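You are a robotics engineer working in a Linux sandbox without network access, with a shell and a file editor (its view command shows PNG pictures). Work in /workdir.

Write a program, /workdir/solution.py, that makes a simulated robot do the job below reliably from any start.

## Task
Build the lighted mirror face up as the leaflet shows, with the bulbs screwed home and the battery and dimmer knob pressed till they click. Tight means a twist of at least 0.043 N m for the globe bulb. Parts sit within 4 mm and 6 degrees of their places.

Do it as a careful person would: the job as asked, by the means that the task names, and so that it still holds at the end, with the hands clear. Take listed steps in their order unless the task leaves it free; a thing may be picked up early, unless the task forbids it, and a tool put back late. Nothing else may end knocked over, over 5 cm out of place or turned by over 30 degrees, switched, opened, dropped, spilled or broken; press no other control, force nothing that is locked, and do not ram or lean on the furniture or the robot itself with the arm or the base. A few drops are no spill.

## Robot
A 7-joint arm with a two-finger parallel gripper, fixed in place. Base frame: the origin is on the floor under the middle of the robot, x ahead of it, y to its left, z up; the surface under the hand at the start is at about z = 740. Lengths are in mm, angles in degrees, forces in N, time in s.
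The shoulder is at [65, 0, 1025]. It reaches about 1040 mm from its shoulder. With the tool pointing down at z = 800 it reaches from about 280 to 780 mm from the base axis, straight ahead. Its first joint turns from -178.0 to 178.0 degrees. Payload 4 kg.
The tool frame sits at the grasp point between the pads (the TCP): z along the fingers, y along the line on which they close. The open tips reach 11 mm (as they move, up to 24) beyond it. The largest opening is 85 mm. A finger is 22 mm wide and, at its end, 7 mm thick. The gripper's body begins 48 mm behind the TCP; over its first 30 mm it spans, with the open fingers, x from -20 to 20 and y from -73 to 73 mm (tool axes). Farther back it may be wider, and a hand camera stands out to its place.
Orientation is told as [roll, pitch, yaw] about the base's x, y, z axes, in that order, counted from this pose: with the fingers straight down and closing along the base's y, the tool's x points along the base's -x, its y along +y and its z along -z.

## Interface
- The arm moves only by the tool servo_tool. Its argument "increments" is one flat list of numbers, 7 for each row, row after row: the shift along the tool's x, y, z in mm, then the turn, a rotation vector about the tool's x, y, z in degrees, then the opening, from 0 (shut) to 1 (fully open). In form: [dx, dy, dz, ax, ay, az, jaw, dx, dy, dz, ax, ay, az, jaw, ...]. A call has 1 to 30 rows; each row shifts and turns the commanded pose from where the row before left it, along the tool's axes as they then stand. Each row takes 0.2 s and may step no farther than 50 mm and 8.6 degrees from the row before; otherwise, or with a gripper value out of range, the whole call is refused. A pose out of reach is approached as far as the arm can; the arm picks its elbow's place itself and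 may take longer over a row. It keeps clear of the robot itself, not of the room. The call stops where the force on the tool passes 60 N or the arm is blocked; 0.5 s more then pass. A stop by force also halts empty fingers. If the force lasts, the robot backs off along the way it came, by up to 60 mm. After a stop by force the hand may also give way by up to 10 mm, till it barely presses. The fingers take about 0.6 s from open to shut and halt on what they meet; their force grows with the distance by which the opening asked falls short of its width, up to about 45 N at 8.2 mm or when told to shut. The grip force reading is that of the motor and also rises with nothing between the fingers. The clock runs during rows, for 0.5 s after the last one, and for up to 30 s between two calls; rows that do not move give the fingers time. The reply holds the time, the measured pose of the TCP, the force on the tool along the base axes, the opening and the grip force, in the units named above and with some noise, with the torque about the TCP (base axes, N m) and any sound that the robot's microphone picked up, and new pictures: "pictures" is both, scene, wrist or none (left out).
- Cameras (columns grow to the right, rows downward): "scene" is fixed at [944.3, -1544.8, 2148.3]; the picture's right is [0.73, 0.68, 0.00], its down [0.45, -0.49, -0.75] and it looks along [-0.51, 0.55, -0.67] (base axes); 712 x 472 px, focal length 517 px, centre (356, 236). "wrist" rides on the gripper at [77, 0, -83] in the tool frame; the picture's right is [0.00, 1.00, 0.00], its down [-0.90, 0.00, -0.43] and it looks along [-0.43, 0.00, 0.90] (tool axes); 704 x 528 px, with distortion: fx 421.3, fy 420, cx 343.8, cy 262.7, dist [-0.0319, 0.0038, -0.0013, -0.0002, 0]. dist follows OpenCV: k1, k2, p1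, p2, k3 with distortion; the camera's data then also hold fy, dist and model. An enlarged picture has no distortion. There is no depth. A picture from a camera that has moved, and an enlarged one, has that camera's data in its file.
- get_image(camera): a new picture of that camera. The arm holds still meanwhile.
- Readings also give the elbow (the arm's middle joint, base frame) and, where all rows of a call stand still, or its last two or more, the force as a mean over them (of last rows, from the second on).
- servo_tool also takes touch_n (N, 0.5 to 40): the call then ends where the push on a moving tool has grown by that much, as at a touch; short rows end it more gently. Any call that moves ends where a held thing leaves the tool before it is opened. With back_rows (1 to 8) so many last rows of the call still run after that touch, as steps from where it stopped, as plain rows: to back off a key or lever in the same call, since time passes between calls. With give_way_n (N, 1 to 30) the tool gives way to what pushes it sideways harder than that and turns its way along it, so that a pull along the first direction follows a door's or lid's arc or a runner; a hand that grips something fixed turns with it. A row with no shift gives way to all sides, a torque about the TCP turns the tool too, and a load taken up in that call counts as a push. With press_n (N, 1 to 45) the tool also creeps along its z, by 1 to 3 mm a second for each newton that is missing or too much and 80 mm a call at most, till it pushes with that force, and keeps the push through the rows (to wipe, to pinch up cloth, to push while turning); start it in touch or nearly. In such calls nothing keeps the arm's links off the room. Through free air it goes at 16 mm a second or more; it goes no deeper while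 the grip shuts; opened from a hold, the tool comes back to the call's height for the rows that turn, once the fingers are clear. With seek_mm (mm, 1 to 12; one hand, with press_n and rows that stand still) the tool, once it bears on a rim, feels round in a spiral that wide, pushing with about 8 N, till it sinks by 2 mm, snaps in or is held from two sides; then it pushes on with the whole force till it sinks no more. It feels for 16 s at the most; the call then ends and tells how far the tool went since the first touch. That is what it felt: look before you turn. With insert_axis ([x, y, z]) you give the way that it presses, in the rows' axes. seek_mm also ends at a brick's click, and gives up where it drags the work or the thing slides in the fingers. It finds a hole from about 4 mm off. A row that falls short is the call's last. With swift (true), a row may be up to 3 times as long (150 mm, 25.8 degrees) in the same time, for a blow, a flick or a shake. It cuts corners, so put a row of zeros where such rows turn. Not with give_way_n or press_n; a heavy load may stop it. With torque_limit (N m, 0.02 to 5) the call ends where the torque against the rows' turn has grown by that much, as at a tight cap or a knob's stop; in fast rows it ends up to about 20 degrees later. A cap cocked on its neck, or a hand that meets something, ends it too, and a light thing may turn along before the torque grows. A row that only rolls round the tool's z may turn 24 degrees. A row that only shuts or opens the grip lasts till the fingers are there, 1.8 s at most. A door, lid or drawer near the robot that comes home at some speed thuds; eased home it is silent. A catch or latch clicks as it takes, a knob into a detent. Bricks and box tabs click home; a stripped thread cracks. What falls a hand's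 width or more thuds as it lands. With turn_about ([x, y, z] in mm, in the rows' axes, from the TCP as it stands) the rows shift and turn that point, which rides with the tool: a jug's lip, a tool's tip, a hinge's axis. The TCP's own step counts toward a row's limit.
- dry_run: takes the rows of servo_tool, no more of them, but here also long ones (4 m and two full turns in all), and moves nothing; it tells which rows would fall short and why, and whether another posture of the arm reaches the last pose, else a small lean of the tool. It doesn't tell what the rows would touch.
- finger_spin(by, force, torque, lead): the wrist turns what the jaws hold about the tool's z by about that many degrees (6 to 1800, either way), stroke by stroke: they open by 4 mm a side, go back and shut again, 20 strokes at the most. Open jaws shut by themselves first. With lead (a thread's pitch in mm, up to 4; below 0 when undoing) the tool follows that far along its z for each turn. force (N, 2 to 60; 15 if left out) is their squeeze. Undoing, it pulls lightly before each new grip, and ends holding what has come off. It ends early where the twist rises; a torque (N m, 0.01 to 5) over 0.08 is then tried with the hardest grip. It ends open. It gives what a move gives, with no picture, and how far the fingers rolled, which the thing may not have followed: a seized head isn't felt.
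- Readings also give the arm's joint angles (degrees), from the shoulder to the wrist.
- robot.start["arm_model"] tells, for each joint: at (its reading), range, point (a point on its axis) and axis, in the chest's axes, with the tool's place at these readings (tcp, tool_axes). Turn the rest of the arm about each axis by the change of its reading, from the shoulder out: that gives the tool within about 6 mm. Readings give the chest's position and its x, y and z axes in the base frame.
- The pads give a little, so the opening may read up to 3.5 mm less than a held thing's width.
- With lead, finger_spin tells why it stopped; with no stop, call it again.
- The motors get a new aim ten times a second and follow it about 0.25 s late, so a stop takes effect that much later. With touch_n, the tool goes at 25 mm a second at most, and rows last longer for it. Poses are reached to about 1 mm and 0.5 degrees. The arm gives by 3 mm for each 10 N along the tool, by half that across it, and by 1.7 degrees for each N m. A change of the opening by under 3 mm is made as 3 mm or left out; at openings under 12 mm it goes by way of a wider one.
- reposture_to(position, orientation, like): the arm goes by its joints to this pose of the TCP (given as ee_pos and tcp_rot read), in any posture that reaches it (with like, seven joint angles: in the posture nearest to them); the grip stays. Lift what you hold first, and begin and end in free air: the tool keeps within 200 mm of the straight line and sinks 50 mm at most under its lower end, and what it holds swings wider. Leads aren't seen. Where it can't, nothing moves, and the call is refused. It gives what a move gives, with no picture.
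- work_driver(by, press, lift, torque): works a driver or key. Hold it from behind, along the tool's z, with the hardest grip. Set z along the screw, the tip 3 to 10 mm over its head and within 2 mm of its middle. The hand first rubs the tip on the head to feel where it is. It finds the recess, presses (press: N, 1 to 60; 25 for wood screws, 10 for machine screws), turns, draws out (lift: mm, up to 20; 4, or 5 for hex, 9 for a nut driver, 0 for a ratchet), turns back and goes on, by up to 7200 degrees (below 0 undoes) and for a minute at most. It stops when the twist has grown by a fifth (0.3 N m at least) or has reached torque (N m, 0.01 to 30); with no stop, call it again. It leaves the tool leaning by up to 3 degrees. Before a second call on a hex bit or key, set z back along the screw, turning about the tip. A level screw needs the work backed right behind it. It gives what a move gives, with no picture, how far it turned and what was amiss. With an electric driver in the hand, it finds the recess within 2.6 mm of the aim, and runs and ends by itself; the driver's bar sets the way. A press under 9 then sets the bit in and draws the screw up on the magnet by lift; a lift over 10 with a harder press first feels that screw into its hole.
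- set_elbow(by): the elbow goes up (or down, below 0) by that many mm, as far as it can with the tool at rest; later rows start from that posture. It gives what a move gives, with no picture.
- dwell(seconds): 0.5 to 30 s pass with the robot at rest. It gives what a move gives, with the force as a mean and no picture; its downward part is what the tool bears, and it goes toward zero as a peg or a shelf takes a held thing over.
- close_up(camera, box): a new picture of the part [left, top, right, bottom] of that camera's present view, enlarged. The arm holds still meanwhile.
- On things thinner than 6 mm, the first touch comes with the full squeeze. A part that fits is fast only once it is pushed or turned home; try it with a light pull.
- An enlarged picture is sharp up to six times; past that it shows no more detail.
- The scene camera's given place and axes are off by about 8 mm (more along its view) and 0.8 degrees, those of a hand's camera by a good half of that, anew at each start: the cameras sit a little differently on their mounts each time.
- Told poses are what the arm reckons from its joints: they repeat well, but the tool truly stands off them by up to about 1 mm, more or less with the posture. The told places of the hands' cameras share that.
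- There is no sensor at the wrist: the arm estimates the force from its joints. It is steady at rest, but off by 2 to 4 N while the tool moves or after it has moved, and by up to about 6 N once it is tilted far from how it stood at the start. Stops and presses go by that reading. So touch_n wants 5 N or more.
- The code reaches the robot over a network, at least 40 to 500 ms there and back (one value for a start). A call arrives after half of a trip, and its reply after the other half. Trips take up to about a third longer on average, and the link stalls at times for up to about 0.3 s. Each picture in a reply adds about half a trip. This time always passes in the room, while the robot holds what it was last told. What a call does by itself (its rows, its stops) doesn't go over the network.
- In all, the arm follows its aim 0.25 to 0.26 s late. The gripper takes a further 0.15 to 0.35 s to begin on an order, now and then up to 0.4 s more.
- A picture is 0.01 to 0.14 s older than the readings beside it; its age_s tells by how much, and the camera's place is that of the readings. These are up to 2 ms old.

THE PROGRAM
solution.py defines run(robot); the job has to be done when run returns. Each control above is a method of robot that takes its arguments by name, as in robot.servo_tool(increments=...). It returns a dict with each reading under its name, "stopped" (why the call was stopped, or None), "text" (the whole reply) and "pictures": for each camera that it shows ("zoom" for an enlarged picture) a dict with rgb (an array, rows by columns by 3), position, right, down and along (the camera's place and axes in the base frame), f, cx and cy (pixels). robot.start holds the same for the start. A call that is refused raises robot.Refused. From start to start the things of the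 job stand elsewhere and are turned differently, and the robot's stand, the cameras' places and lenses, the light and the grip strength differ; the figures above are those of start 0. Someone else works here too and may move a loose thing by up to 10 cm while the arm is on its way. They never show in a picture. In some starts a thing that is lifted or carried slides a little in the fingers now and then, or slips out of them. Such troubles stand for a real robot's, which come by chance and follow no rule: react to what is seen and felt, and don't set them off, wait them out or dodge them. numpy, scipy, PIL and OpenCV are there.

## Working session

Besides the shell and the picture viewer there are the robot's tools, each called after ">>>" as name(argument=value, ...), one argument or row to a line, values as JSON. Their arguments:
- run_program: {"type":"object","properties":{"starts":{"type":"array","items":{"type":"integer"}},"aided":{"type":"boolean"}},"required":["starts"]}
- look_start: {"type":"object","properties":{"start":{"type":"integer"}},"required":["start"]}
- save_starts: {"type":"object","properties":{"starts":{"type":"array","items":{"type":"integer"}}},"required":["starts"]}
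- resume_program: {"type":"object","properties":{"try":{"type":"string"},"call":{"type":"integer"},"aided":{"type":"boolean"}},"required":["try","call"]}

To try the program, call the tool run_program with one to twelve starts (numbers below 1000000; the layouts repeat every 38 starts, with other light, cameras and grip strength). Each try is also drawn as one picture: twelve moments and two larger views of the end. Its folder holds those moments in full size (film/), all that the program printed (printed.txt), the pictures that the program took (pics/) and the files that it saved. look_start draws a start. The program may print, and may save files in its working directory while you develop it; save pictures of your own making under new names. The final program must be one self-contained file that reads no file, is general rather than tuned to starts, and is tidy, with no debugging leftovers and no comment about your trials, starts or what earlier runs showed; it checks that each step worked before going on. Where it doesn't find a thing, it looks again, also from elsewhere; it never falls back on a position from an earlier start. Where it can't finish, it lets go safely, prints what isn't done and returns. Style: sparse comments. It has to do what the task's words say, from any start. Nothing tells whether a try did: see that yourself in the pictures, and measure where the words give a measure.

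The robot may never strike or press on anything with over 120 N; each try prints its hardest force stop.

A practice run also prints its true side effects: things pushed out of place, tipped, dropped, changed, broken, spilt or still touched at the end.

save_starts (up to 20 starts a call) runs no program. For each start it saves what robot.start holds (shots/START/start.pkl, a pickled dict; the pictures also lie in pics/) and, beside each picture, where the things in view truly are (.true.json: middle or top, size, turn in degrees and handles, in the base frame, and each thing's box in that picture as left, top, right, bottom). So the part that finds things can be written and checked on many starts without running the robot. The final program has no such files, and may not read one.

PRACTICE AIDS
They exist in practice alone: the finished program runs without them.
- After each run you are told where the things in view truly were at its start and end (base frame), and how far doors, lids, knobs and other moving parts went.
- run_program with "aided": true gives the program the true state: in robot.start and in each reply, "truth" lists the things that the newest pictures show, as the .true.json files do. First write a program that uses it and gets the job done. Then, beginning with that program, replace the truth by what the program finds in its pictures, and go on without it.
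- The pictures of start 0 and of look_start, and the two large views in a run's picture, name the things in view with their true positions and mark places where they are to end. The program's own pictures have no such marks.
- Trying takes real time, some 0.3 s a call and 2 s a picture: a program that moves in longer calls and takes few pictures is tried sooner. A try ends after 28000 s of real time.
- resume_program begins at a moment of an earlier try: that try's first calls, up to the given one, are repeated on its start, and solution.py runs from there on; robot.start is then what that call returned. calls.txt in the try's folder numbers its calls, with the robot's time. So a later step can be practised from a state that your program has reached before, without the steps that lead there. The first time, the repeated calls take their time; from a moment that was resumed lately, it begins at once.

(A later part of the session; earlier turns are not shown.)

```bash
cd /workdir; cat > sheet.py <<'E'
import pickle,numpy as np,cv2,sys
ims=[]
for s in range(0,38):
    st=pickle.load(open(f'shots/{s}/start.pkl','rb'))
    im=st['pictures']['wrist']['rgb'][:,:,::-1].copy()
    cv2.putText(im,str(s),(10,40),0,1.4,(0,255,255),3)
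    ims.append(cv2.resize(im,(469,352),interpolation=cv2.INTER_AREA))
while len(ims)%12: ims.append(ims[0]*0)
for k in range(len(ims)//12):
    a=ims[k*12:k*12+12]
    cv2.imwrite(f'/tmp/sheet{k}.png',np.vstack([np.hstack(a[i*4:i*4+4]) for i in range(3)]))
E
python3 sheet.py
python3 - <<'E'
import json,pickle,numpy as np
for s in range(40):
    st=pickle.load(open(f'/workdir/shots/{s}/start.pkl','rb'))
    T={}
    for c in ('scene','wrist'):
        for t in json.load(open(f'/workdir/shots/{s}/pics/000_{c}.true.json'))['things']:
            T[(t['name'],tuple(t['centre']))]=t
    h=[t for t in T.values() if t['name']=='mirror housing'][0]
    p=[t for t in T.values() if t['name']=='mirror pane']
    a=np.radians(h['yaw']); R=np.array([[np.cos(a),np.sin(a)],[-np.sin(a),np.cos(a)]])
    loc=lambda t:(R@(np.array(t['centre'][:2])-h['centre'][:2])).round().astype(int).tolist()
    print(s,st['ee_pos'],'H',h['centre'],h['yaw'],'P',[(loc(t),t['yaw'],t['centre'][2]) for t in p], 'cam',st['pictures']['scene']['position'], sorted(set(t['name'] for t in T.values())-{'mirror housing','mirror pane','trim ring','globe bulb','battery pack','black dimmer knob'}))
    print('     B',[(loc(t),t['tilt']) for t in T.values() if t['name']=='globe bulb'])
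    print('     R',[(loc(t),t['tilt']) for t in T.values() if t['name']=='trim ring'])
    print('     o',[(t['name'][:5],loc(t),t['tilt']) for t in T.values() if t['name'] in ('battery pack','black dimmer knob')])
E
```

```text
0 [87.7, 459.0, 1015.1] H [330.0, 542.0, 777.0] -45.0 P [([-296, -25], -45.0, 771.0)] cam [  944.3 -1544.8  2148.3] []
     B [([185, -1], 0), ([255, -1], 0), ([325, -1], 0), ([226, 144], 68), ([255, 69], 0), ([367, 93], 68)]
     R [([391, -162], 0), ([212, -74], 0), ([343, -95], 0), ([141, -146], 0), ([293, -153], 0), ([375, -37], 0)]
     o [('batte', [30, -190], 8), ('black', [-163, -197], 16)]
1 [416.8, 194.5, 1042.2] H [330.0, 471.0, 777.0] -45.0 P [([-296, -25], -45.0, 771.0)] cam [ 1235.1 -1387.9  2158. ] []
     B [([239, -199], 80), ([255, 0], 0), ([380, -126], 68), ([189, 186], 68), ([255, 69], 0), ([325, 70], 0)]
     R [([199, -67], 0), ([238, -130], 0), ([308, -72], 0), ([-91, -175], 0), ([379, -23], 0), ([321, -139], 0)]
     o [('batte', [1, -189], 9), ('black', [85, -165], 0)]
2 [44.0, 457.6, 1025.7] H [365.0, 506.0, 777.0] -45.0 P [([-295, -25], -45.0, 771.0)] cam [  786.8 -1913.2  1866.7] []
     B [([142, -59], 68), ([301, -129], 68), ([325, 0], 0), ([320, 155], 68), ([255, 70], 0), ([325, 70], 0)]
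     R [([409, 23], 0), ([252, -70], 0), ([349, -54], 0), ([301, -204], 0), ([209, -164], 0), ([373, -121], 0)]
     o [('batte', [138, -182], 0), ('black', [-170, -161], 0)]
3 [210.2, 455.0, 1024.0] H [365.0, 436.0, 777.0] -45.0 P [([-294, -25], -45.0, 771.0)] cam [  915.5 -2547.3  1507.5] []
     B [([187, -136], 68), ([370, -176], 64), ([325, 0], 0), ([185, 69], 0), ([279, 190], 68), ([255, -1], 0)]
     R [([140, -201], 11), ([253, -71], 0), ([380, -16], 0), ([416, -81], 0), ([269, -168], 0), ([321, -139], 0)]
     o [('batte', [-59, -175], 0), ('black', [-138, -161], 0)]
4 [421.7, 318.2, 1071.2] H [436.0, 506.0, 777.0] -45.0 P [([-296, -25], -45.0, 771.0)] cam [ 1125.2 -1568.6  2104.2] ['project board']
     B [([391, -74], 68), ([255, 0], 0), ([325, -1], 0), ([185, 70], 0), ([251, 145], 68), ([325, 70], 0)]
     R [([187, -165], 0), ([252, -70], 0), ([312, -56], 0), ([387, -191], 17), ([252, -138], 0), ([320, -138], 0)]
     o [('batte', [76, -190], 8)]
5 [218.3, 389.1, 1076.3] H [360.0, 594.0, 777.0] -45.0 P [([-296, -25], -45.0, 771.0)] cam [  708.2 -2116.8  2244.7] ['project board']
     B [([174, -75], 68), ([255, 1], 0), ([333, -46], 80), ([185, 70], 0), ([255, 71], 0), ([366, 64], 68)]
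     R [([232, -212], 0), ([247, -56], 0), ([372, -112], 0), ([-37, -187], 20), ([254, -125], 0), ([320, -154], 0)]
     o [('batte', [-111, -151], 0)]
6 [451.8, 86.0, 1107.0] H [400.0, 542.0, 777.0] -45.0 P [([-295, -25], -45.0, 771.0)] cam [ 1511.1 -2116.4  1486.5] []
     B [([185, 0], 0), ([256, 0], 0), ([379, 68], 80), ([322, 153], 68), ([255, 70], 0), ([387, -52], 68)]
     R [([186, -70], 0), ([322, -40], 0), ([376, -116], 0), ([194, -164], 0), ([274, -121], 0), ([322, -138], 0)]
     o [('batte', [63, -145], 0)]
7 [232.3, 350.3, 1039.6] H [383.0, 476.0, 777.0] -44.0 P [([-295, -25], -44.0, 771.0)] cam [  857.3 -2148.9  1290.7] []
     B [([185, 0], 0), ([255, 0], 0), ([363, 1], 100), ([366, 161], 68), ([275, 130], 139), ([325, 69], 0)]
     R [([116, -139], 0), ([236, -59], 0), ([338, -71], 0), ([342, -201], 11), ([253, -138], 0), ([321, -138], 0)]
     o [('batte', [-46, -180], 0), ('black', [-159, -178], 0)]
8 [392.6, 351.7, 1012.4] H [330.0, 542.0, 777.0] -45.0 P [([-296, -25], -45.0, 771.0)] cam [  539.1 -1825.3  2071.9] []
     B [([185, -1], 0), ([255, -1], 0), ([363, -20], 100), ([326, 163], 68), ([255, 69], 0), ([414, 66], 68)]
     R [([262, -199], 12), ([233, -81], 0), ([375, -113], 0), ([-75, -156], 0), ([253, -139], 0), ([321, -139], 0)]
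     o [('batte', [57, -199], 10), ('black', [132, -148], 0)]
9 [174.5, 425.7, 1044.9] H [365.0, 506.0, 777.0] -45.0 P [([-295, -25], -45.0, 771.0)] cam [  721.9 -1088.9  2230.3] []
     B [([383, -9], 68), ([255, 0], 0), ([325, 0], 0), ([416, 93], 68), ([257, 194], 68), ([326, -176], 68)]
     R [([161, -66], 0), ([220, -60], 0), ([313, -101], 0), ([221, -199], 11), ([252, -138], 0), ([378, -114], 0)]
     o [('batte', [6, -192], 8), ('black', [-60, -182], 0)]
10 [183.9, 421.2, 1030.3] H [400.0, 542.0, 777.0] -45.0 P [([-295, -25], -45.0, 771.0)] cam [  923.4 -1792.4  1942.4] []
     B [([112, -132], 68), ([256, 0], 0), ([385, -170], 68), ([385, 25], 68), ([255, 70], 0), ([349, 202], 68)]
     R [([175, -84], 0), ([254, -70], 0), ([372, -113], 0), ([298, -204], 0), ([232, -178], 0), ([298, -139], 0)]
     o [('batte', [-5, -155], 0), ('black', [170, -200], 0)]
11 [458.3, 293.4, 1022.5] H [400.0, 542.0, 777.0] -45.0 P [([-295, -25], -45.0, 771.0)] cam [ 1376.7 -1934.6  2069.6] ['project board']
     B [([183, -127], 68), ([235, -68], 68), ([325, 0], 0), ([310, 144], 68), ([255, 70], 0), ([326, 70], 0)]
     R [([105, -141], 0), ([312, -155], 0), ([322, -70], 0), ([404, -64], 0), ([250, -177], 0), ([371, -171], 0)]
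     o [('batte', [25, -182], 0)]
12 [429.5, 163.5, 1052.1] H [365.0, 436.0, 777.0] -45.0 P [([-294, -25], -45.0, 771.0)] cam [  580.5 -1825.6  2179.7] ['project board']
     B [([185, 0], 0), ([255, -1], 0), ([325, 0], 0), ([185, 69], 0), ([294, -79], 68), ([354, -52], 68)]
     R [([-41, -192], 15), ([228, -110], 0), ([255, -170], 0), ([395, 2], 0), ([376, -117], 0), ([314, -161], 0)]
     o [('batte', [127, -175], 0)]
13 [393.6, 238.2, 1100.6] H [506.0, 506.0, 777.0] -45.0 P [([-295, -25], -45.0, 771.0)] cam [  828.  -1819.9  2080.3] []
     B [([185, 0], 0), ([194, -148], 68), ([387, -86], 68), ([425, 49], 64), ([255, 70], 0), ([371, 190], 67)]
     R [([185, -69], 0), ([262, -57], 0), ([321, -69], 0), ([-62, -199], 11), ([265, -170], 0), ([321, -137], 0)]
     o [('batte', [91, -149], 0), ('black', [-152, -199], 0)]
14 [137.4, 439.0, 1060.5] H [365.0, 515.0, 777.0] -45.0 P [([-296, -23], -45.0, 771.0)] cam [  525.9 -1808.   2160. ] []
     B [([185, -1], 0), ([255, -1], 0), ([366, -14], 68), ([272, 154], 68), ([255, 69], 0), ([234, -135], 68)]
     R [([96, -127], 0), ([279, -67], 0), ([375, -112], 0), ([164, -141], 0), ([308, -166], 0), ([376, 96], 0)]
     o [('batte', [-11, -155], 0), ('black', [-118, -162], 0)]
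15 [382.3, 184.9, 1081.8] H [259.0, 542.0, 777.0] -45.0 P [([-295, -25], -45.0, 771.0)] cam [  932.5 -2007.7  2249.7] []
     B [([185, 0], 0), ([255, -1], 0), ([388, 49], 67), ([181, 107], 67), ([265, 145], 68), ([325, 69], 0)]
     R [([400, -68], 0), ([253, -71], 0), ([333, -104], 0), ([133, -202], 0), ([256, -163], 0), ([328, -173], 0)]
     o [('batte', [115, -138], 0), ('black', [-41, -132], 0)]
16 [74.7, 368.6, 1076.1] H [330.0, 612.0, 777.0] -45.0 P [([-296, -25], -45.0, 771.0)] cam [  563.3 -1823.1  1971.8] []
     B [([190, -59], 67), ([255, 0], 0), ([375, -9], 68), ([185, 70], 0), ([224, 177], 68), ([349, 112], 64)]
     R [([187, -95], 0), ([252, -70], 0), ([320, -70], 0), ([148, -154], 0), ([203, -166], 0), ([376, -153], 0)]
     o [('batte', [30, -153], 0), ('black', [-49, -180], 0)]
17 [459.7, 15.9, 1098.7] H [353.0, 427.0, 777.0] -45.0 P [([-296, -23], -45.0, 771.0)] cam [ 1170.  -2051.3  2212. ] []
     B [([185, -1], 0), ([255, -1], 0), ([325, -2], 0), ([417, 58], 68), ([222, 143], 68), ([337, 108], 68)]
     R [([49, -162], 0), ([289, -59], 0), ([355, -61], 0), ([150, -144], 0), ([258, -152], 0), ([334, -161], 0)]
     o [('batte', [-80, -149], 0), ('black', [-197, -173], 0)]
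18 [448.4, 102.2, 1083.0] H [471.0, 471.0, 777.0] -45.0 P [([-295, -25], -45.0, 771.0)] cam [  972.9 -2557.2  1290.7] []
     B [([185, 0], 0), ([255, 0], 0), ([366, -10], 100), ([377, 78], 68), ([255, 70], 0), ([325, 70], 0)]
     R [([104, -200], 11), ([270, -64], 0), ([211, -128], 0), ([302, -203], 10), ([370, -84], 0), ([367, -161], 0)]
     o [('batte', [30, -153], 0)]
19 [449.0, -97.9, 1055.4] H [436.0, 436.0, 777.0] -45.0 P [([-295, -26], -45.0, 771.0)] cam [ 1133.5 -1538.1  2191.7] []
     B [([182, -77], 68), ([255, -1], 0), ([325, -1], 0), ([320, 142], 80), ([255, 69], 0), ([325, 69], 0)]
     R [([396, -85], 0), ([253, -71], 0), ([321, -71], 0), ([106, -198], 12), ([241, -144], 0), ([323, -159], 0)]
     o [('batte', [-12, -166], 0)]
20 [457.8, -43.1, 1044.2] H [330.0, 400.0, 777.0] -45.0 P [([-296, -25], -45.0, 771.0)] cam [  956.3 -1251.2  2000. ] []
     B [([397, -49], 68), ([255, 0], 0), ([325, -1], 0), ([145, 138], 68), ([255, 69], 0), ([298, 169], 68)]
     R [([-11, -165], 0), ([250, -59], 0), ([320, -70], 0), ([165, -88], 0), ([249, -168], 0), ([368, -126], 0)]
     o [('batte', [112, -190], 8)]
21 [476.2, 261.6, 1017.5] H [330.0, 612.0, 777.0] -45.0 P [([-296, -25], -45.0, 771.0)] cam [  968.6 -2268.3  1669.4] ['project board']
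     B [([400, -136], 67), ([255, 0], 0), ([324, 0], 0), ([416, 45], 67), ([254, 70], 0), ([256, 139], 67)]
     R [([110, -141], 0), ([252, -70], 0), ([361, -78], 0), ([146, -202], 10), ([245, -171], 0), ([337, -158], 0)]
     o [('batte', [-23, -173], 0)]
22 [414.0, 200.1, 1031.9] H [365.0, 365.0, 777.0] -45.0 P [([-295, -25], -45.0, 771.0)] cam [  531.3 -2011.6  2070. ] []
     B [([187, -201], 68), ([255, 0], 0), ([325, 0], 0), ([176, 105], 67), ([255, 70], 0), ([363, 76], 67)]
     R [([258, -200], 11), ([377, -93], 0), ([309, -86], 0), ([134, -202], 11), ([206, -79], 0), ([321, -139], 0)]
     o [('batte', [-40, -149], 0), ('black', [-181, -182], 0)]
23 [508.0, 132.3, 1020.7] H [471.0, 471.0, 777.0] -45.0 P [([-295, -25], -45.0, 771.0)] cam [ 1157.6 -1525.1  2165.6] ['project board']
     B [([297, -219], 64), ([255, 0], 0), ([387, -76], 68), ([404, 84], 68), ([255, 70], 0), ([325, 70], 0)]
     R [([185, -70], 0), ([252, -70], 0), ([321, -71], 0), ([183, -175], 0), ([380, -14], 0), ([359, -170], 0)]
     o [('batte', [95, -149], 0)]
24 [195.1, 431.7, 1022.9] H [388.0, 630.0, 777.0] -46.0 P [([-294, -27], -46.0, 771.0)] cam [  508.2 -2131.7  1284.7] []
     B [([158, -45], 68), ([255, 1], 0), ([325, 1], 0), ([294, 218], 68), ([255, 71], 0), ([374, -51], 68)]
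     R [([410, 23], 0), ([223, -77], 0), ([314, -96], 0), ([83, -163], 0), ([254, -137], 0), ([370, -157], 0)]
     o [('batte', [-6, -156], 0), ('black', [-121, -173], 0)]
25 [246.0, 397.4, 1065.8] H [459.0, 493.0, 777.0] -46.0 P [([-294, -27], -46.0, 771.0)] cam [  776.6 -1844.2  2094.1] []
     B [([108, -145], 68), ([256, 2], 0), ([326, 2], 0), ([185, 71], 0), ([255, 72], 0), ([318, -79], 68)]
     R [([186, -108], 0), ([254, -68], 0), ([370, -66], 0), ([193, -209], 0), ([259, -161], 0), ([322, -136], 0)]
     o [('batte', [-29, -143], 0), ('black', [-189, -206], 0)]
26 [25.3, 375.3, 1099.9] H [400.0, 612.0, 777.0] -45.0 P [([-295, -25], -45.0, 771.0)] cam [ 1128.9 -2187.   1756.7] []
     B [([185, 1], 0), ([255, 1], 0), ([315, -48], 68), ([397, 104], 68), ([255, 71], 0), ([366, 42], 68)]
     R [([222, -204], 0), ([201, -72], 0), ([378, -59], 0), ([400, -150], 0), ([260, -144], 0), ([325, -175], 0)]
     o [('batte', [-154, -177], 0), ('black', [13, -175], 0)]
27 [484.7, 38.5, 1095.1] H [420.0, 521.0, 777.0] -45.0 P [([-295, -25], -45.0, 771.0)] cam [  837.6 -1796.8  2030.1] []
     B [([141, -207], 68), ([255, 0], 0), ([383, -28], 68), ([185, 70], 0), ([255, 70], 0), ([424, 82], 67)]
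     R [([-132, -199], 12), ([253, -71], 0), ([341, -88], 0), ([193, -100], 0), ([253, -139], 0), ([315, -156], 0)]
     o [('batte', [6, -164], 0), ('black', [-86, -132], 0)]
28 [351.9, 276.9, 1033.7] H [259.0, 542.0, 777.0] -45.0 P [([-295, -25], -45.0, 771.0)] cam [  848.3 -1500.3  2218.1] ['project board']
     B [([18, -184], 64), ([255, -1], 0), ([367, -25], 68), ([308, 168], 68), ([251, 105], 100), ([365, 79], 68)]
     R [([252, -196], 13), ([368, -86], 0), ([371, -141], 0), ([179, -165], 0), ([250, -105], 0), ([314, -89], 0)]
     o [('batte', [-83, -146], 0)]
29 [459.6, 289.7, 1056.7] H [436.0, 436.0, 777.0] -45.0 P [([-295, -26], -45.0, 771.0)] cam [ 1050.8 -1690.8  2102.2] []
     B [([185, -1], 0), ([255, -1], 0), ([325, -1], 0), ([393, 34], 68), ([353, 136], 67), ([325, 69], 0)]
     R [([185, -71], 0), ([313, -160], 0), ([321, -71], 0), ([165, -168], 0), ([252, -174], 0), ([375, -161], 0)]
     o [('batte', [-125, -159], 0), ('black', [100, -128], 0)]
30 [300.6, 305.2, 1067.0] H [330.0, 542.0, 777.0] -45.0 P [([-296, -25], -45.0, 771.0)] cam [  808.7 -1840.7  1915.6] ['project board']
     B [([134, -222], 64), ([255, -1], 0), ([375, -81], 68), ([191, 195], 68), ([368, 93], 68), ([243, -127], 68)]
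     R [([178, -112], 0), ([253, -71], 0), ([310, -85], 0), ([16, -134], 0), ([310, -158], 0), ([374, -169], 0)]
     o [('batte', [-67, -165], 0)]
31 [305.3, 343.7, 1095.5] H [294.0, 436.0, 777.0] -45.0 P [([-294, -25], -45.0, 771.0)] cam [  437.5 -2148.7  1723.3] []
     B [([185, 0], 0), ([255, -1], 0), ([366, 83], 100), ([335, 143], 68), ([188, 132], 68), ([245, -146], 68)]
     R [([321, -204], 0), ([223, -77], 0), ([300, -66], 0), ([190, -191], 17), ([378, -139], 0), ([322, -138], 0)]
     o [('batte', [52, -150], 0), ('black', [-110, -139], 0)]
32 [99.4, 449.1, 1042.9] H [259.0, 471.0, 777.0] -45.0 P [([-295, -25], -45.0, 771.0)] cam [ 1121.  -2046.6  2163.7] []
     B [([185, 0], 0), ([255, 0], 0), ([360, -16], 68), ([281, 173], 67), ([255, 70], 0), ([325, 70], 0)]
     R [([171, -57], 0), ([252, -70], 0), ([321, -71], 0), ([305, -203], 0), ([211, -134], 0), ([321, -139], 0)]
     o [('batte', [56, -179], 0), ('black', [-227, -159], 0)]
33 [365.6, 279.6, 1066.5] H [400.0, 471.0, 777.0] -45.0 P [([-295, -25], -45.0, 771.0)] cam [ 1288.1 -2031.9  2148.6] ['project board']
     B [([185, 0], 0), ([255, 1], 0), ([315, -42], 100), ([150, 54], 95), ([211, 168], 68), ([439, 136], 80)]
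     R [([185, -69], 0), ([377, 32], 0), ([379, -102], 0), ([218, -202], 10), ([269, -126], 0), ([322, -138], 0)]
     o [('batte', [136, -168], 0)]
34 [455.8, -60.4, 1062.2] H [471.0, 471.0, 777.0] -45.0 P [([-295, -25], -45.0, 771.0)] cam [ 1399.4 -1769.7  1510.6] []
     B [([390, -88], 68), ([255, 0], 0), ([325, 0], 0), ([185, 70], 0), ([255, 70], 0), ([366, 95], 68)]
     R [([192, -136], 0), ([252, -70], 0), ([321, -71], 0), ([387, -193], 14), ([253, -139], 0), ([321, -139], 0)]
     o [('batte', [-75, -202], 8)]
35 [240.6, 289.5, 1104.2] H [283.0, 450.0, 777.0] -46.0 P [([-295, -24], -46.0, 771.0)] cam [  772.2 -1826.8  2050.3] []
     B [([185, -1], 0), ([200, 143], 68), ([361, 43], 100), ([403, 100], 68), ([386, -82], 68), ([264, 147], 67)]
     R [([195, -59], 0), ([253, -72], 0), ([321, -72], 0), ([160, -125], 0), ([253, -140], 0), ([321, -140], 0)]
     o [('batte', [66, -193], 8), ('black', [109, -142], 0)]
36 [357.4, 289.4, 1103.4] H [398.0, 542.0, 777.0] -46.0 P [([-295, -25], -46.0, 771.0)] cam [ 1147.7 -2104.4  2082.4] []
     B [([185, 0], 0), ([255, 0], 0), ([325, 0], 0), ([300, 171], 68), ([332, -54], 67), ([371, 63], 67)]
     R [([184, -70], 0), ([252, -70], 0), ([377, -141], 0), ([190, -181], 0), ([271, -131], 0), ([321, -138], 0)]
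     o [('batte', [-219, -169], 0), ('black', [-74, -189], 28)]
37 [187.2, 326.5, 1095.3] H [365.0, 436.0, 777.0] -45.0 P [([-294, -25], -45.0, 771.0)] cam [ 1327.5 -1949.4  2228.8] []
     B [([184, -134], 68), ([201, -49], 68), ([325, 0], 0), ([352, 177], 67), ([226, -122], 68), ([307, 156], 68)]
     R [([198, -201], 11), ([253, -71], 0), ([354, -57], 0), ([112, -136], 0), ([306, -132], 0), ([371, -151], 0)]
     o [('batte', [25, -173], 0), ('black', [-199, -190], 27)]
38 [78.1, 452.7, 1019.7] H [330.0, 542.0, 777.0] -45.0 P [([-296, -25], -45.0, 771.0)] cam [  602.2 -1854.3  1990.4] []
     B [([185, -1], 0), ([255, -1], 0), ([325, -1], 0), ([226, 144], 68), ([255, 69], 0), ([367, 93], 68)]
     R [([391, -162], 0), ([212, -74], 0), ([343, -95], 0), ([141, -146], 0), ([293, -153], 0), ([375, -37], 0)]
     o [('batte', [30, -190], 8), ('black', [-163, -197], 16)]
39 [460.8, 14.1, 1099.5] H [330.0, 471.0, 777.0] -45.0 P [([-296, -25], -45.0, 771.0)] cam [ 996.7 -978.7 2124.6] []
     B [([239, -199], 80), ([255, 0], 0), ([380, -126], 68), ([189, 186], 68), ([255, 69], 0), ([325, 70], 0)]
     R [([199, -67], 0), ([238, -130], 0), ([308, -72], 0), ([-91, -175], 0), ([379, -23], 0), ([321, -139], 0)]
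     o [('batte', [1, -189], 9)]
```

View /tmp/sheet0.png

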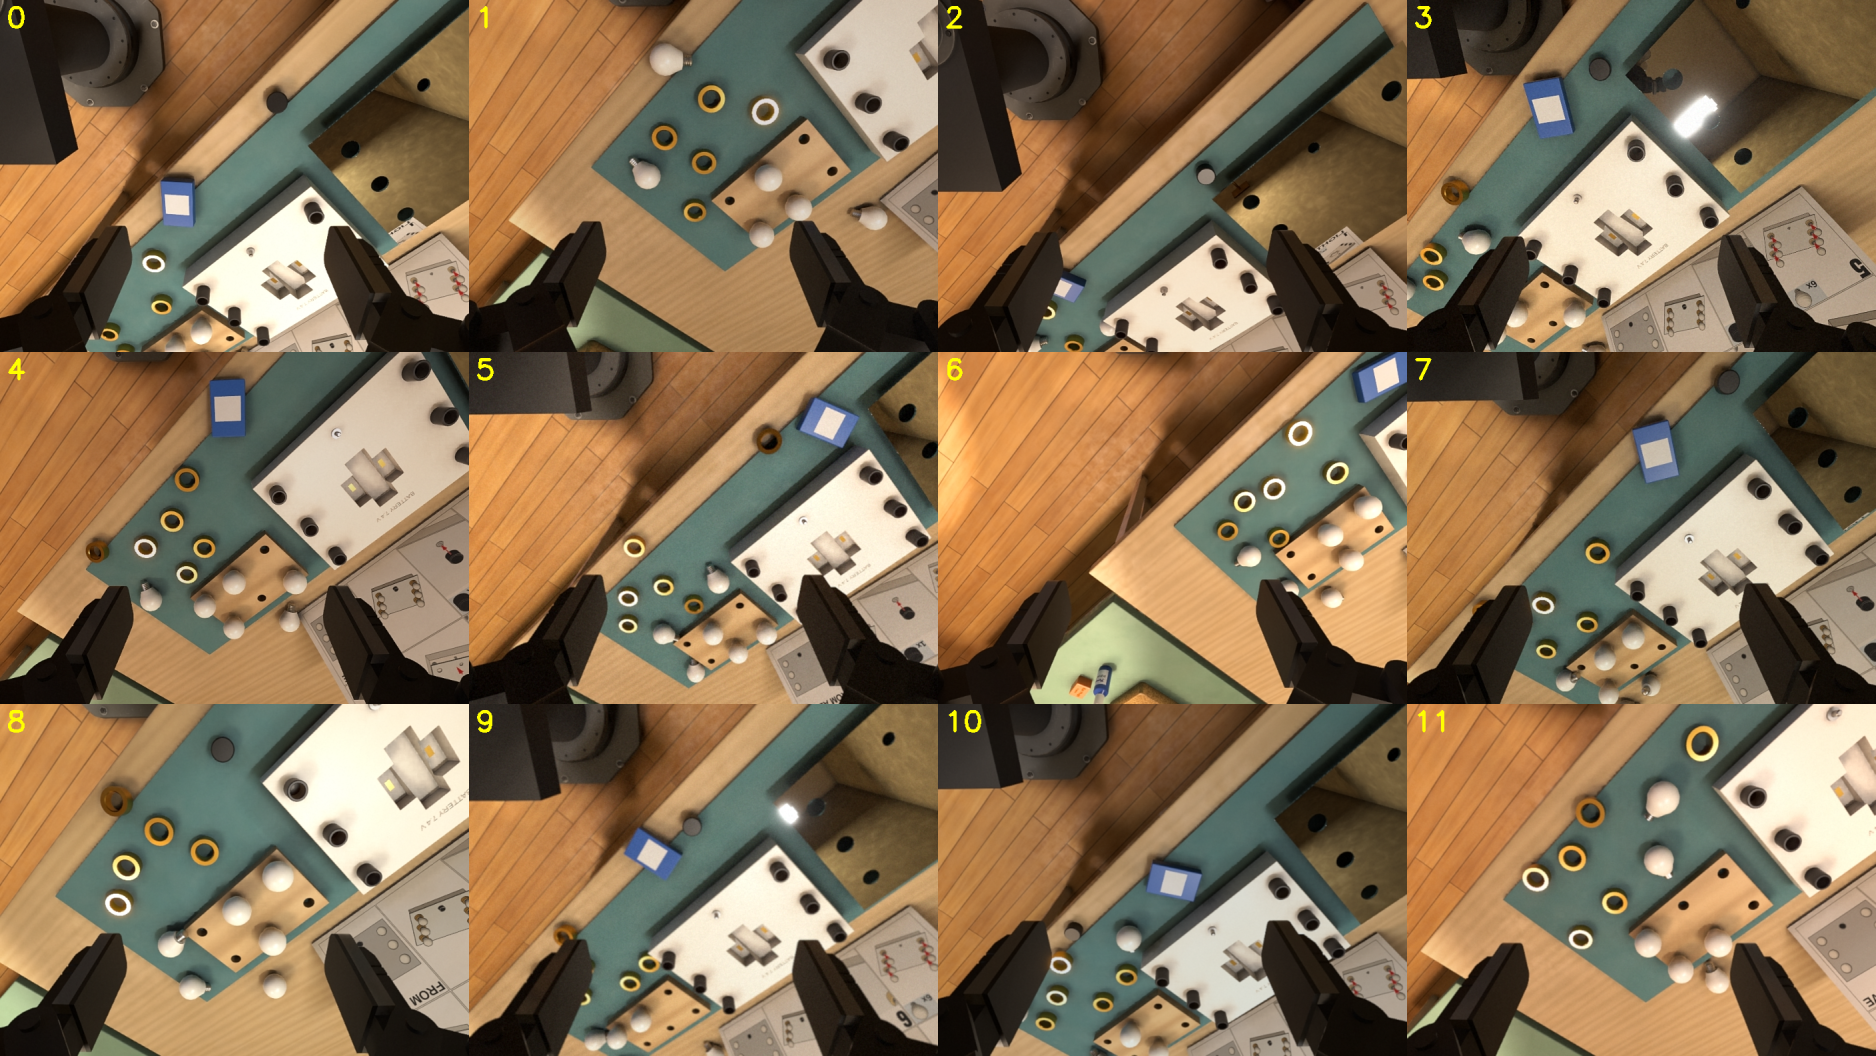

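```bash
cd /workdir; mkdir -p dev; cat > dev/base.py <<'E'
import numpy as np, cv2, pickle
from scipy.spatial.transform import Rotation as Rot
R0 = np.diag([-1.0, 1.0, -1.0])
def rpy(r, p, y):
    return Rot.from_euler('xyz', [r, p, y], degrees=True).as_matrix() @ R0
def down(yaw, pitch=0):
    return rpy(0, pitch, yaw)
class Arm:
    def __init__(s, robot):
        s.r = robot; s.take(robot.start); s.jaw = 1.0; s.n = 0
    def take(s, o):
        s.o = o
        if 'ee_pos' in o:
            s.p = np.array(o['ee_pos'], float); s.R = rpy(*o['tcp_rot'])
        return o
    def rows(s, p, R, jaw, step=45, ang=8, p0=None, Ra=None):
        p0 = s.p if p0 is None else p0; Ra = s.R if Ra is None else Ra
        d = np.array(p) - p0; rv = Rot.from_matrix(Ra.T @ R).as_rotvec()
        n = int(max(1, np.ceil(np.linalg.norm(d) / step), np.ceil(np.degrees(np.linalg.norm(rv)) / ang)))
        out = []
        for i in range(n):
            Ri = Ra @ Rot.from_rotvec(rv * i / n).as_matrix()
            out.append([*(Ri.T @ d / n), *np.degrees(rv / n), jaw])
        return out
    def send(s, rows, **k):
        for i in range(0, len(rows), 30):
            o = s.take(s.r.servo_tool(increments=[float(x) for r in rows[i:i+30] for x in r], **k))
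            if o['stopped']: break
        return o
    def go(s, p=None, R=None, jaw=None, step=45, ang=8, **k):
        if jaw is not None: s.jaw = jaw
        p = s.p if p is None else np.array(p, float); R = s.R if R is None else R
        o = s.send(s.rows(p, R, s.jaw, step, ang), **k)
        print('go', np.round(p, 1), 'err', np.round(s.p - p, 1), 'rot', o['tcp_rot'], 'F', o['wrist_force'], 'w', o['grip_width'], o['gripper_force'], 'J', o['joint angles'], o['stopped'])
        return o
    def pic(s, name, cam='wrist', box=None):
        o = s.r.close_up(camera=cam, box=box) if box else s.r.get_image(camera=cam)
        p = list(o['pictures'].values())[0]
        pickle.dump((p, s.p, s.R, o.get('truth')), open(name + '.pkl', 'wb'))
        cv2.imwrite(name + '.png', p['rgb'][:, :, ::-1])
        return p
E
cat dev/base.py > solution.py; cat >> solution.py <<'E'
def run(robot):
    a = Arm(robot)
    print(robot.start['truth'])
    H = np.array([330., 542, 0]); u = np.array([1, -1, 0]) / 2**.5; v = np.array([1, 1, 0]) / 2**.5
    Z = np.array([0, 0, 1.])
    a.go(H - 100 * v + 1050 * Z, down(45, 0)); a.pic('h0')
    print(a.o['text'])
    a.go(H - 60 * v + 1050 * Z, down(45, -35)); a.pic('leaf')
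    for i, b in enumerate([[0,0,352,264],[352,0,704,264],[176,0,528,264],[176,132,528,396]]):
        a.pic(f'leaf{i}', box=b)
    a.go(H - 30 * v + 930 * Z, down(45, 0)); a.pic('h1')
    a.go(H - 30 * v + 930 * Z, down(45, 25)); a.pic('h2')
    a.go(H - 30 * v - 295 * u + 1000 * Z, down(45, 0)); a.pic('p0')
    a.go(H - 180 * v - 295 * u + 900 * Z, down(45, -30)); a.pic('p1')
    a.go(H - 30 * v + 295 * u + 1000 * Z, down(45, 0)); a.pic('b0')
    a.go(H - 130 * v + 295 * u + 900 * Z, down(45, 0)); a.pic('b1')
E
```

```text
(no output)
```

>>> run_program(
  starts=[0],
  aided=true,
)

```text
start 0: the program ran to its end; ended at 18 s after 20 calls; force stops 0; side effects: none; picture: runs/004_start0/film.png
truly, at the start (base frame, mm): mirror housing middle [330.0, 542.0, 777.0], turned -45.0 degrees; mirror pane middle [103.0, 733.0, 771.0], turned -45.0 degrees; trim ring middle [492.0, 151.0, 753.0], turned -11.0 degrees; trim ring middle [428.0, 340.0, 753.0], turned 18.0 degrees; trim ring middle [505.0, 232.0, 753.0], turned 43.0 degrees; trim ring middle [327.0, 339.0, 753.0], turned -105.0 degrees; trim ring middle [429.0, 226.0, 753.0], turned -78.0 degrees; trim ring middle [569.0, 250.0, 753.0], turned -136.0 degrees; battery pack middle [217.0, 386.0, 754.0], turned 179.0 degrees; globe bulb middle [460.0, 411.0, 775.0], turned -45.0 degrees; globe bulb middle [510.0, 361.0, 775.0], turned -45.0 degrees; globe bulb middle [559.0, 312.0, 775.0], turned -45.0 degrees; globe bulb middle [592.0, 484.0, 756.0], turned 76.0 degrees; globe bulb middle [559.0, 411.0, 775.0], turned -45.0 degrees; globe bulb middle [655.0, 348.0, 762.0], turned 24.0 degrees; black dimmer knob middle [76.0, 518.0, 751.0], turned -99.0 degrees
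truly, at the end (base frame, mm): mirror housing middle [330.0, 542.0, 777.0], turned -45.0 degrees; mirror pane middle [103.0, 733.0, 771.0], turned -45.0 degrees; trim ring middle [492.0, 151.0, 753.0], turned -11.0 degrees; trim ring middle [428.0, 340.0, 753.0], turned 18.0 degrees; trim ring middle [505.0, 232.0, 753.0], turned 43.0 degrees; trim ring middle [327.0, 339.0, 753.0], turned -105.0 degrees; trim ring middle [429.0, 226.0, 753.0], turned -78.0 degrees; trim ring middle [569.0, 250.0, 753.0], turned -136.0 degrees; battery pack middle [217.0, 386.0, 754.0], turned 179.0 degrees; globe bulb middle [460.0, 411.0, 775.0], turned -45.0 degrees; globe bulb middle [510.0, 361.0, 775.0], turned -45.0 degrees; globe bulb middle [559.0, 312.0, 775.0], turned -45.0 degrees; globe bulb middle [592.0, 484.0, 756.0], turned 76.0 degrees; globe bulb middle [559.0, 411.0, 775.0], turned -45.0 degrees; globe bulb middle [655.0, 348.0, 762.0], turned 24.0 degrees; project board middle [305.0, 517.0, 755.0], turned -45.0 degrees
45.0, 'tilt': 0, 'foot_top_z': [748.0, 802.0]}, {'name': 'globe bulb', 'centre': [510.0, 361.0, 775.0], 'size': [38.0, 38.0, 54.0], 'yaw': -45.0, 'tilt': 0, 'foot_top_z': [748.0, 802.0]}, {'name': 'globe bulb', 'centre': [559.0, 312.0, 775.0], 'size': [38.0, 38.0, 54.0], 'yaw': -45.0, 'tilt': 0, 'foot_top_z': [748.0, 802.0]}, {'name': 'globe bulb', 'centre': [592.0, 484.0, 756.0], 'size': [38.0, 38.0, 54.0], 'yaw': 76.0, 'tilt': 68, 'foot_top_z': [725.0, 786.0]}, {'name': 'globe bulb', 'centre': [559.0, 411.0, 775.0], 'size': [38.0, 38.0, 54.0], 'yaw': -45.0, 'tilt': 0, 'foot_top_z': [748.0, 802.0]}, {'name': 'globe bulb', 'centre': [655.0, 348.0, 762.0], 'size': [38.0, 38.0, 54.0], 'yaw': 24.0, 'tilt': 68, 'foot_top_z': [727.0, 796.0]}, {'name':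 'black dimmer knob', 'centre': [76.0, 518.0, 751.0], 'size': [26.0, 26.0, 16.0], 'yaw': -99.0, 'tilt': 16, 'foot_top_z': [739.0, 764.0]}]
go [ 259.3  471.3 1050. ] err [ 0.3  0.1 -0.2] rot [0.2, 0.3, 45.3] F [0.3, -2.5, 0.3] w 85.2 0.2 J [62.2, 28.8, -7.9, 67.8, 3.5, 83.8, 155.7] None
clock: 1.8
ee_pos: [259.6, 471.4, 1049.8]
tcp_rot: [0.2, 0.3, 45.3]
wrist_force: [0.3, -2.5, 0.3]
moment: [0.32, 0.18, -0.08]
grip_width: 85.2
gripper_force: 0.2
joint angles: [62.2, 28.8, -7.9, 67.8, 3.5, 83.8, 155.7]
elbow: [159.1, 176.0, 1393.9]
joints allow a turn about the tool's z of: [360.0, -30.0]
chest position: [-0.0, -0.1, 1025.0]
chest axes: [[1.0, 0.0, 0.0], [0.0, 1.0, 0.0], [0.0, 0.0, 1.0]]
go [ 287.6  499.6 1050. ] err [-0.4 -0.4  0.7] rot [-0.4, -35.0, 44.9] F [0.7, -1.8, -1.7] w 85.2 0.0 J [73.4, 14.0, -1.9, 100.2, 29.0, 38.4, 131.1] None
go [308.8 520.8 930. ] err [0.1 1.1 0.6] rot [0.3, -0.1, 45.2] F [-0.1, -0.7, 0.6] w 85.2 0.0 J [59.4, 42.1, -9.6, 66.7, 6.5, 71.5, 156.5] None
go [308.8 520.8 930. ] err [ 0.7 -0.8 -0.3] rot [-0.1, 24.8, 44.7] F [1.6, -1.1, 1.6] w 85.2 0.1 J [59.2, 67.3, -10.8, 19.1, 1.7, 117.4, 159.8] None
go [ 100.2  729.4 1000. ] err [ 121.1 -122.4  -42.7] rot [-0.2, 14.4, 44.8] F [1.2, -2.2, -1.4] w 85.2 0.1 J [71.4, 68.9, -10.0, 6.6, 2.3, 117.3, 149.6] None
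go [ -5.9 623.3 900. ] err [ 0.7 -0.   1.9] rot [0.2, -30.2, 44.8] F [1.5, -1.7, 0.1] w 85.2 0.2 J [112.2, 41.3, 6.1, 81.7, 31.6, 47.1, 96.9] None
go [ 517.4  312.2 1000. ] err [ 0.3  0.6 -0.9] rot [-0.1, 0.1, 45.1] F [1.1, -2.0, 0.9] w 85.2 0.0 J [7.3, 50.4, -67.4, 63.3, 45.4, 91.4, 162.1] None
go [446.7 241.5 900. ] err [-0.9  0.1  0.7] rot [-0.1, 0.0, 45.1] F [0.9, 0.0, 1.1] w 85.2 0.1 J [-6.7, 48.3, -69.5, 95.9, 47.9, 70.9, 151.1] None
```

```bash
cd /workdir; ls -R runs/004_start0; cat runs/004_start0/calls.txt
```

```text
runs/004_start0:
b0.pkl
b0.png
b1.pkl
b1.png
calls.txt
film
film.png
h0.pkl
h0.png
h1.pkl
h1.png
h2.pkl
h2.png
leaf.pkl
leaf.png
leaf0.pkl
leaf0.png
leaf1.pkl
leaf1.png
leaf2.pkl
leaf2.png
leaf3.pkl
leaf3.png
p0.pkl
p0.png
p1.pkl
p1.png
pics
printed.txt
solution.py

runs/004_start0/film:
00_0s.png
01_0s.png
02_5s.png
03_5s.png
04_5s.png
05_11s.png
06_11s.png
07_16s.png
08_16s.png
09_16s.png
10_18s.png
11_18s.png

runs/004_start0/pics:
000_scene.json
000_scene.png
000_wrist.json
000_wrist.png
002_wrist.json
002_wrist.png
004_wrist.json
004_wrist.png
005_zoom.json
005_zoom.png
006_zoom.json
006_zoom.png
007_zoom.json
007_zoom.png
008_zoom.json
008_zoom.png
011_wrist.json
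011_wrist.png
013_wrist.json
013_wrist.png
015_wrist.json
015_wrist.png
018_wrist.json
018_wrist.png
021_wrist.json
021_wrist.png
023_wrist.json
023_wrist.png
1 1.8 s servo_tool
2 1.8 s get_image
3 3.4 s servo_tool
4 3.5 s get_image
5 3.6 s close_up
6 3.7 s close_up
7 3.8 s close_up
8 3.9 s close_up
9 5.5 s servo_tool
10 5.5 s get_image
11 7.0 s servo_tool
12 7.1 s get_image
13 8.3 s servo_tool
14 8.3 s get_image
15 10.9 s servo_tool
16 11.0 s get_image
17 16.4 s servo_tool
18 16.5 s get_image
19 18.0 s servo_tool
20 18.1 s get_image
```

View /workdir/runs/004_start0/leaf.png

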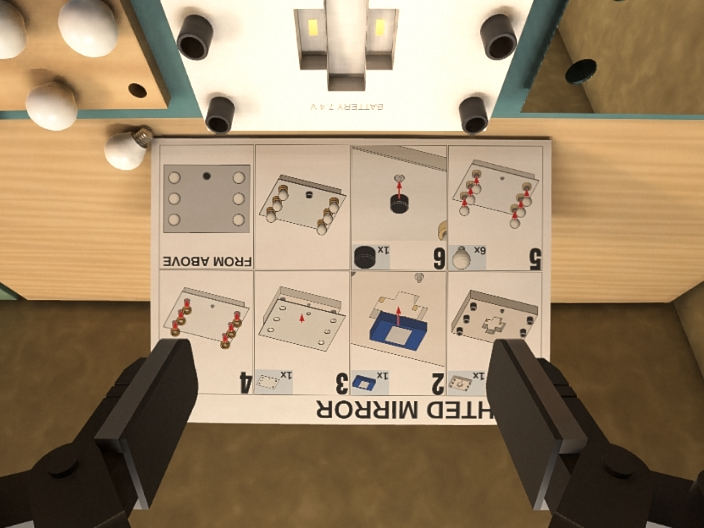

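View /workdir/runs/004_start0/h0.png

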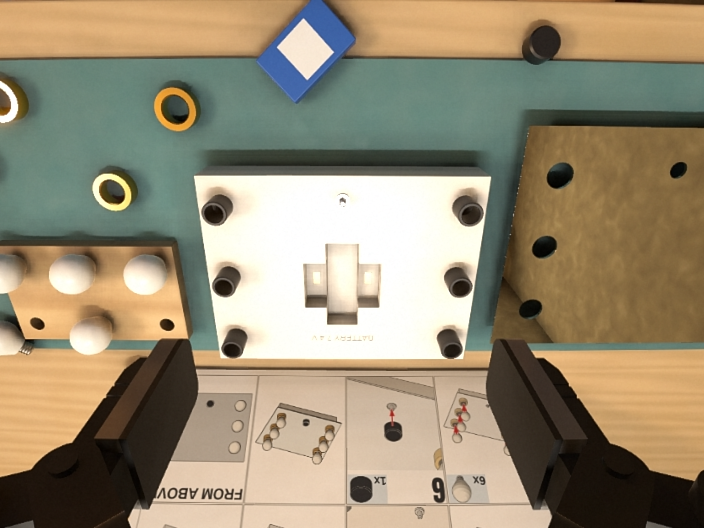

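View /workdir/runs/004_start0/film.png

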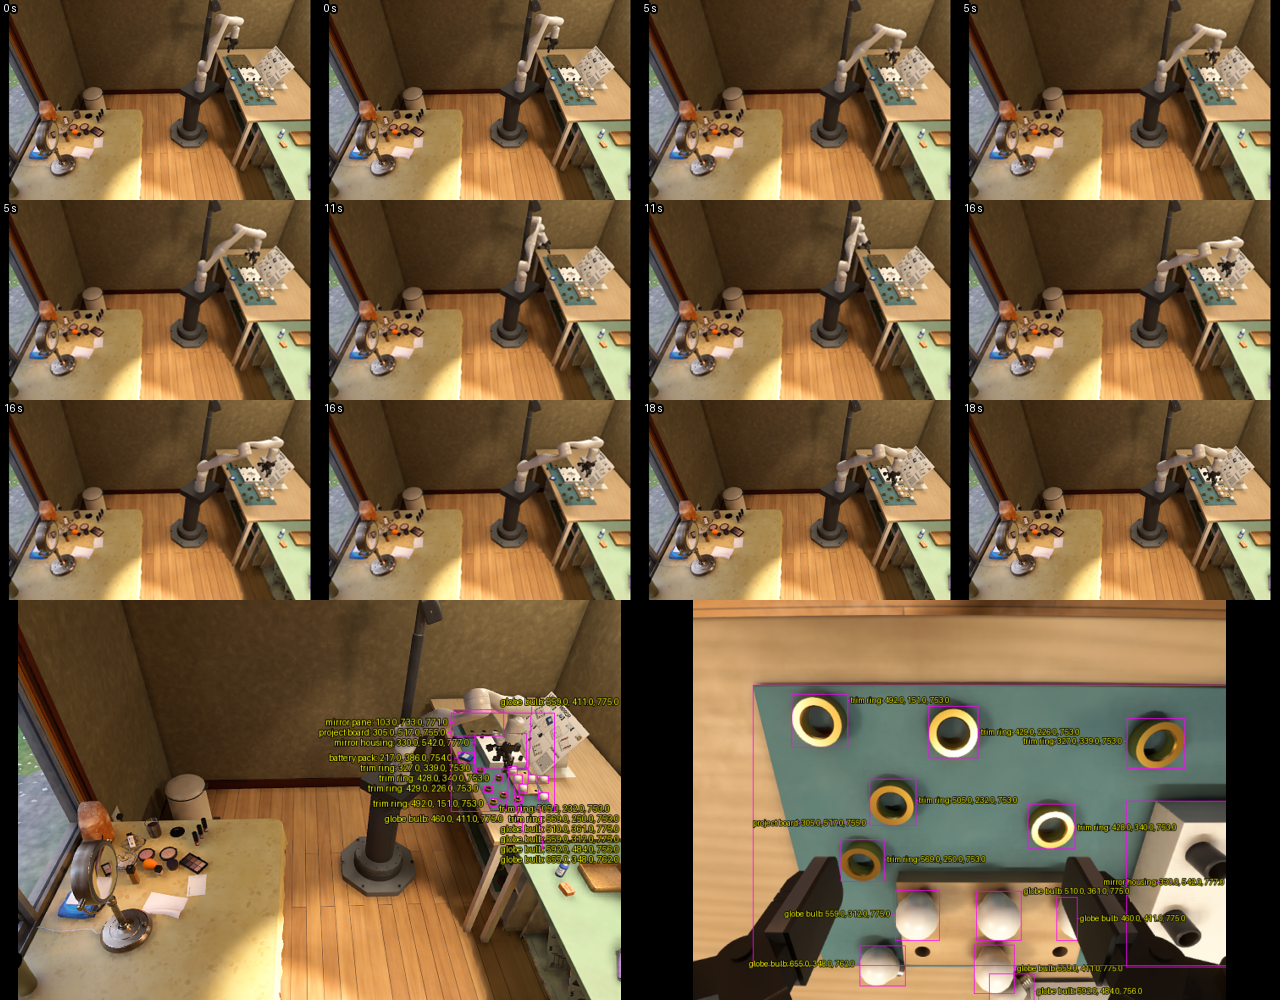

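```bash
cd /workdir/runs/004_start0; python3 -c "
import cv2,numpy as np
a=cv2.imread('leaf3.png'); print(a.shape)
cv2.imwrite('/tmp/a.png',cv2.resize(a[::-1,::-1],None,fx=2,fy=2,interpolation=cv2.INTER_CUBIC))
cv2.imwrite('/tmp/b.png',np.vstack([np.hstack([cv2.imread(n+'.png') for n in r]) for r in (('h1','h2'),('p1','b0'))]))
"; cat pics/008_zoom.json
```

```text
(525, 704, 3)
{"position": [208.9, 421.2, 1073.8], "right": [-0.7043, 0.7098, -0.0057], "down": [0.3453, 0.3497, 0.871], "along": [0.6202, 0.6114, -0.4914], "f": 827.3, "cx": 335.3, "cy": 259.1, "age_s": 0.111}
```

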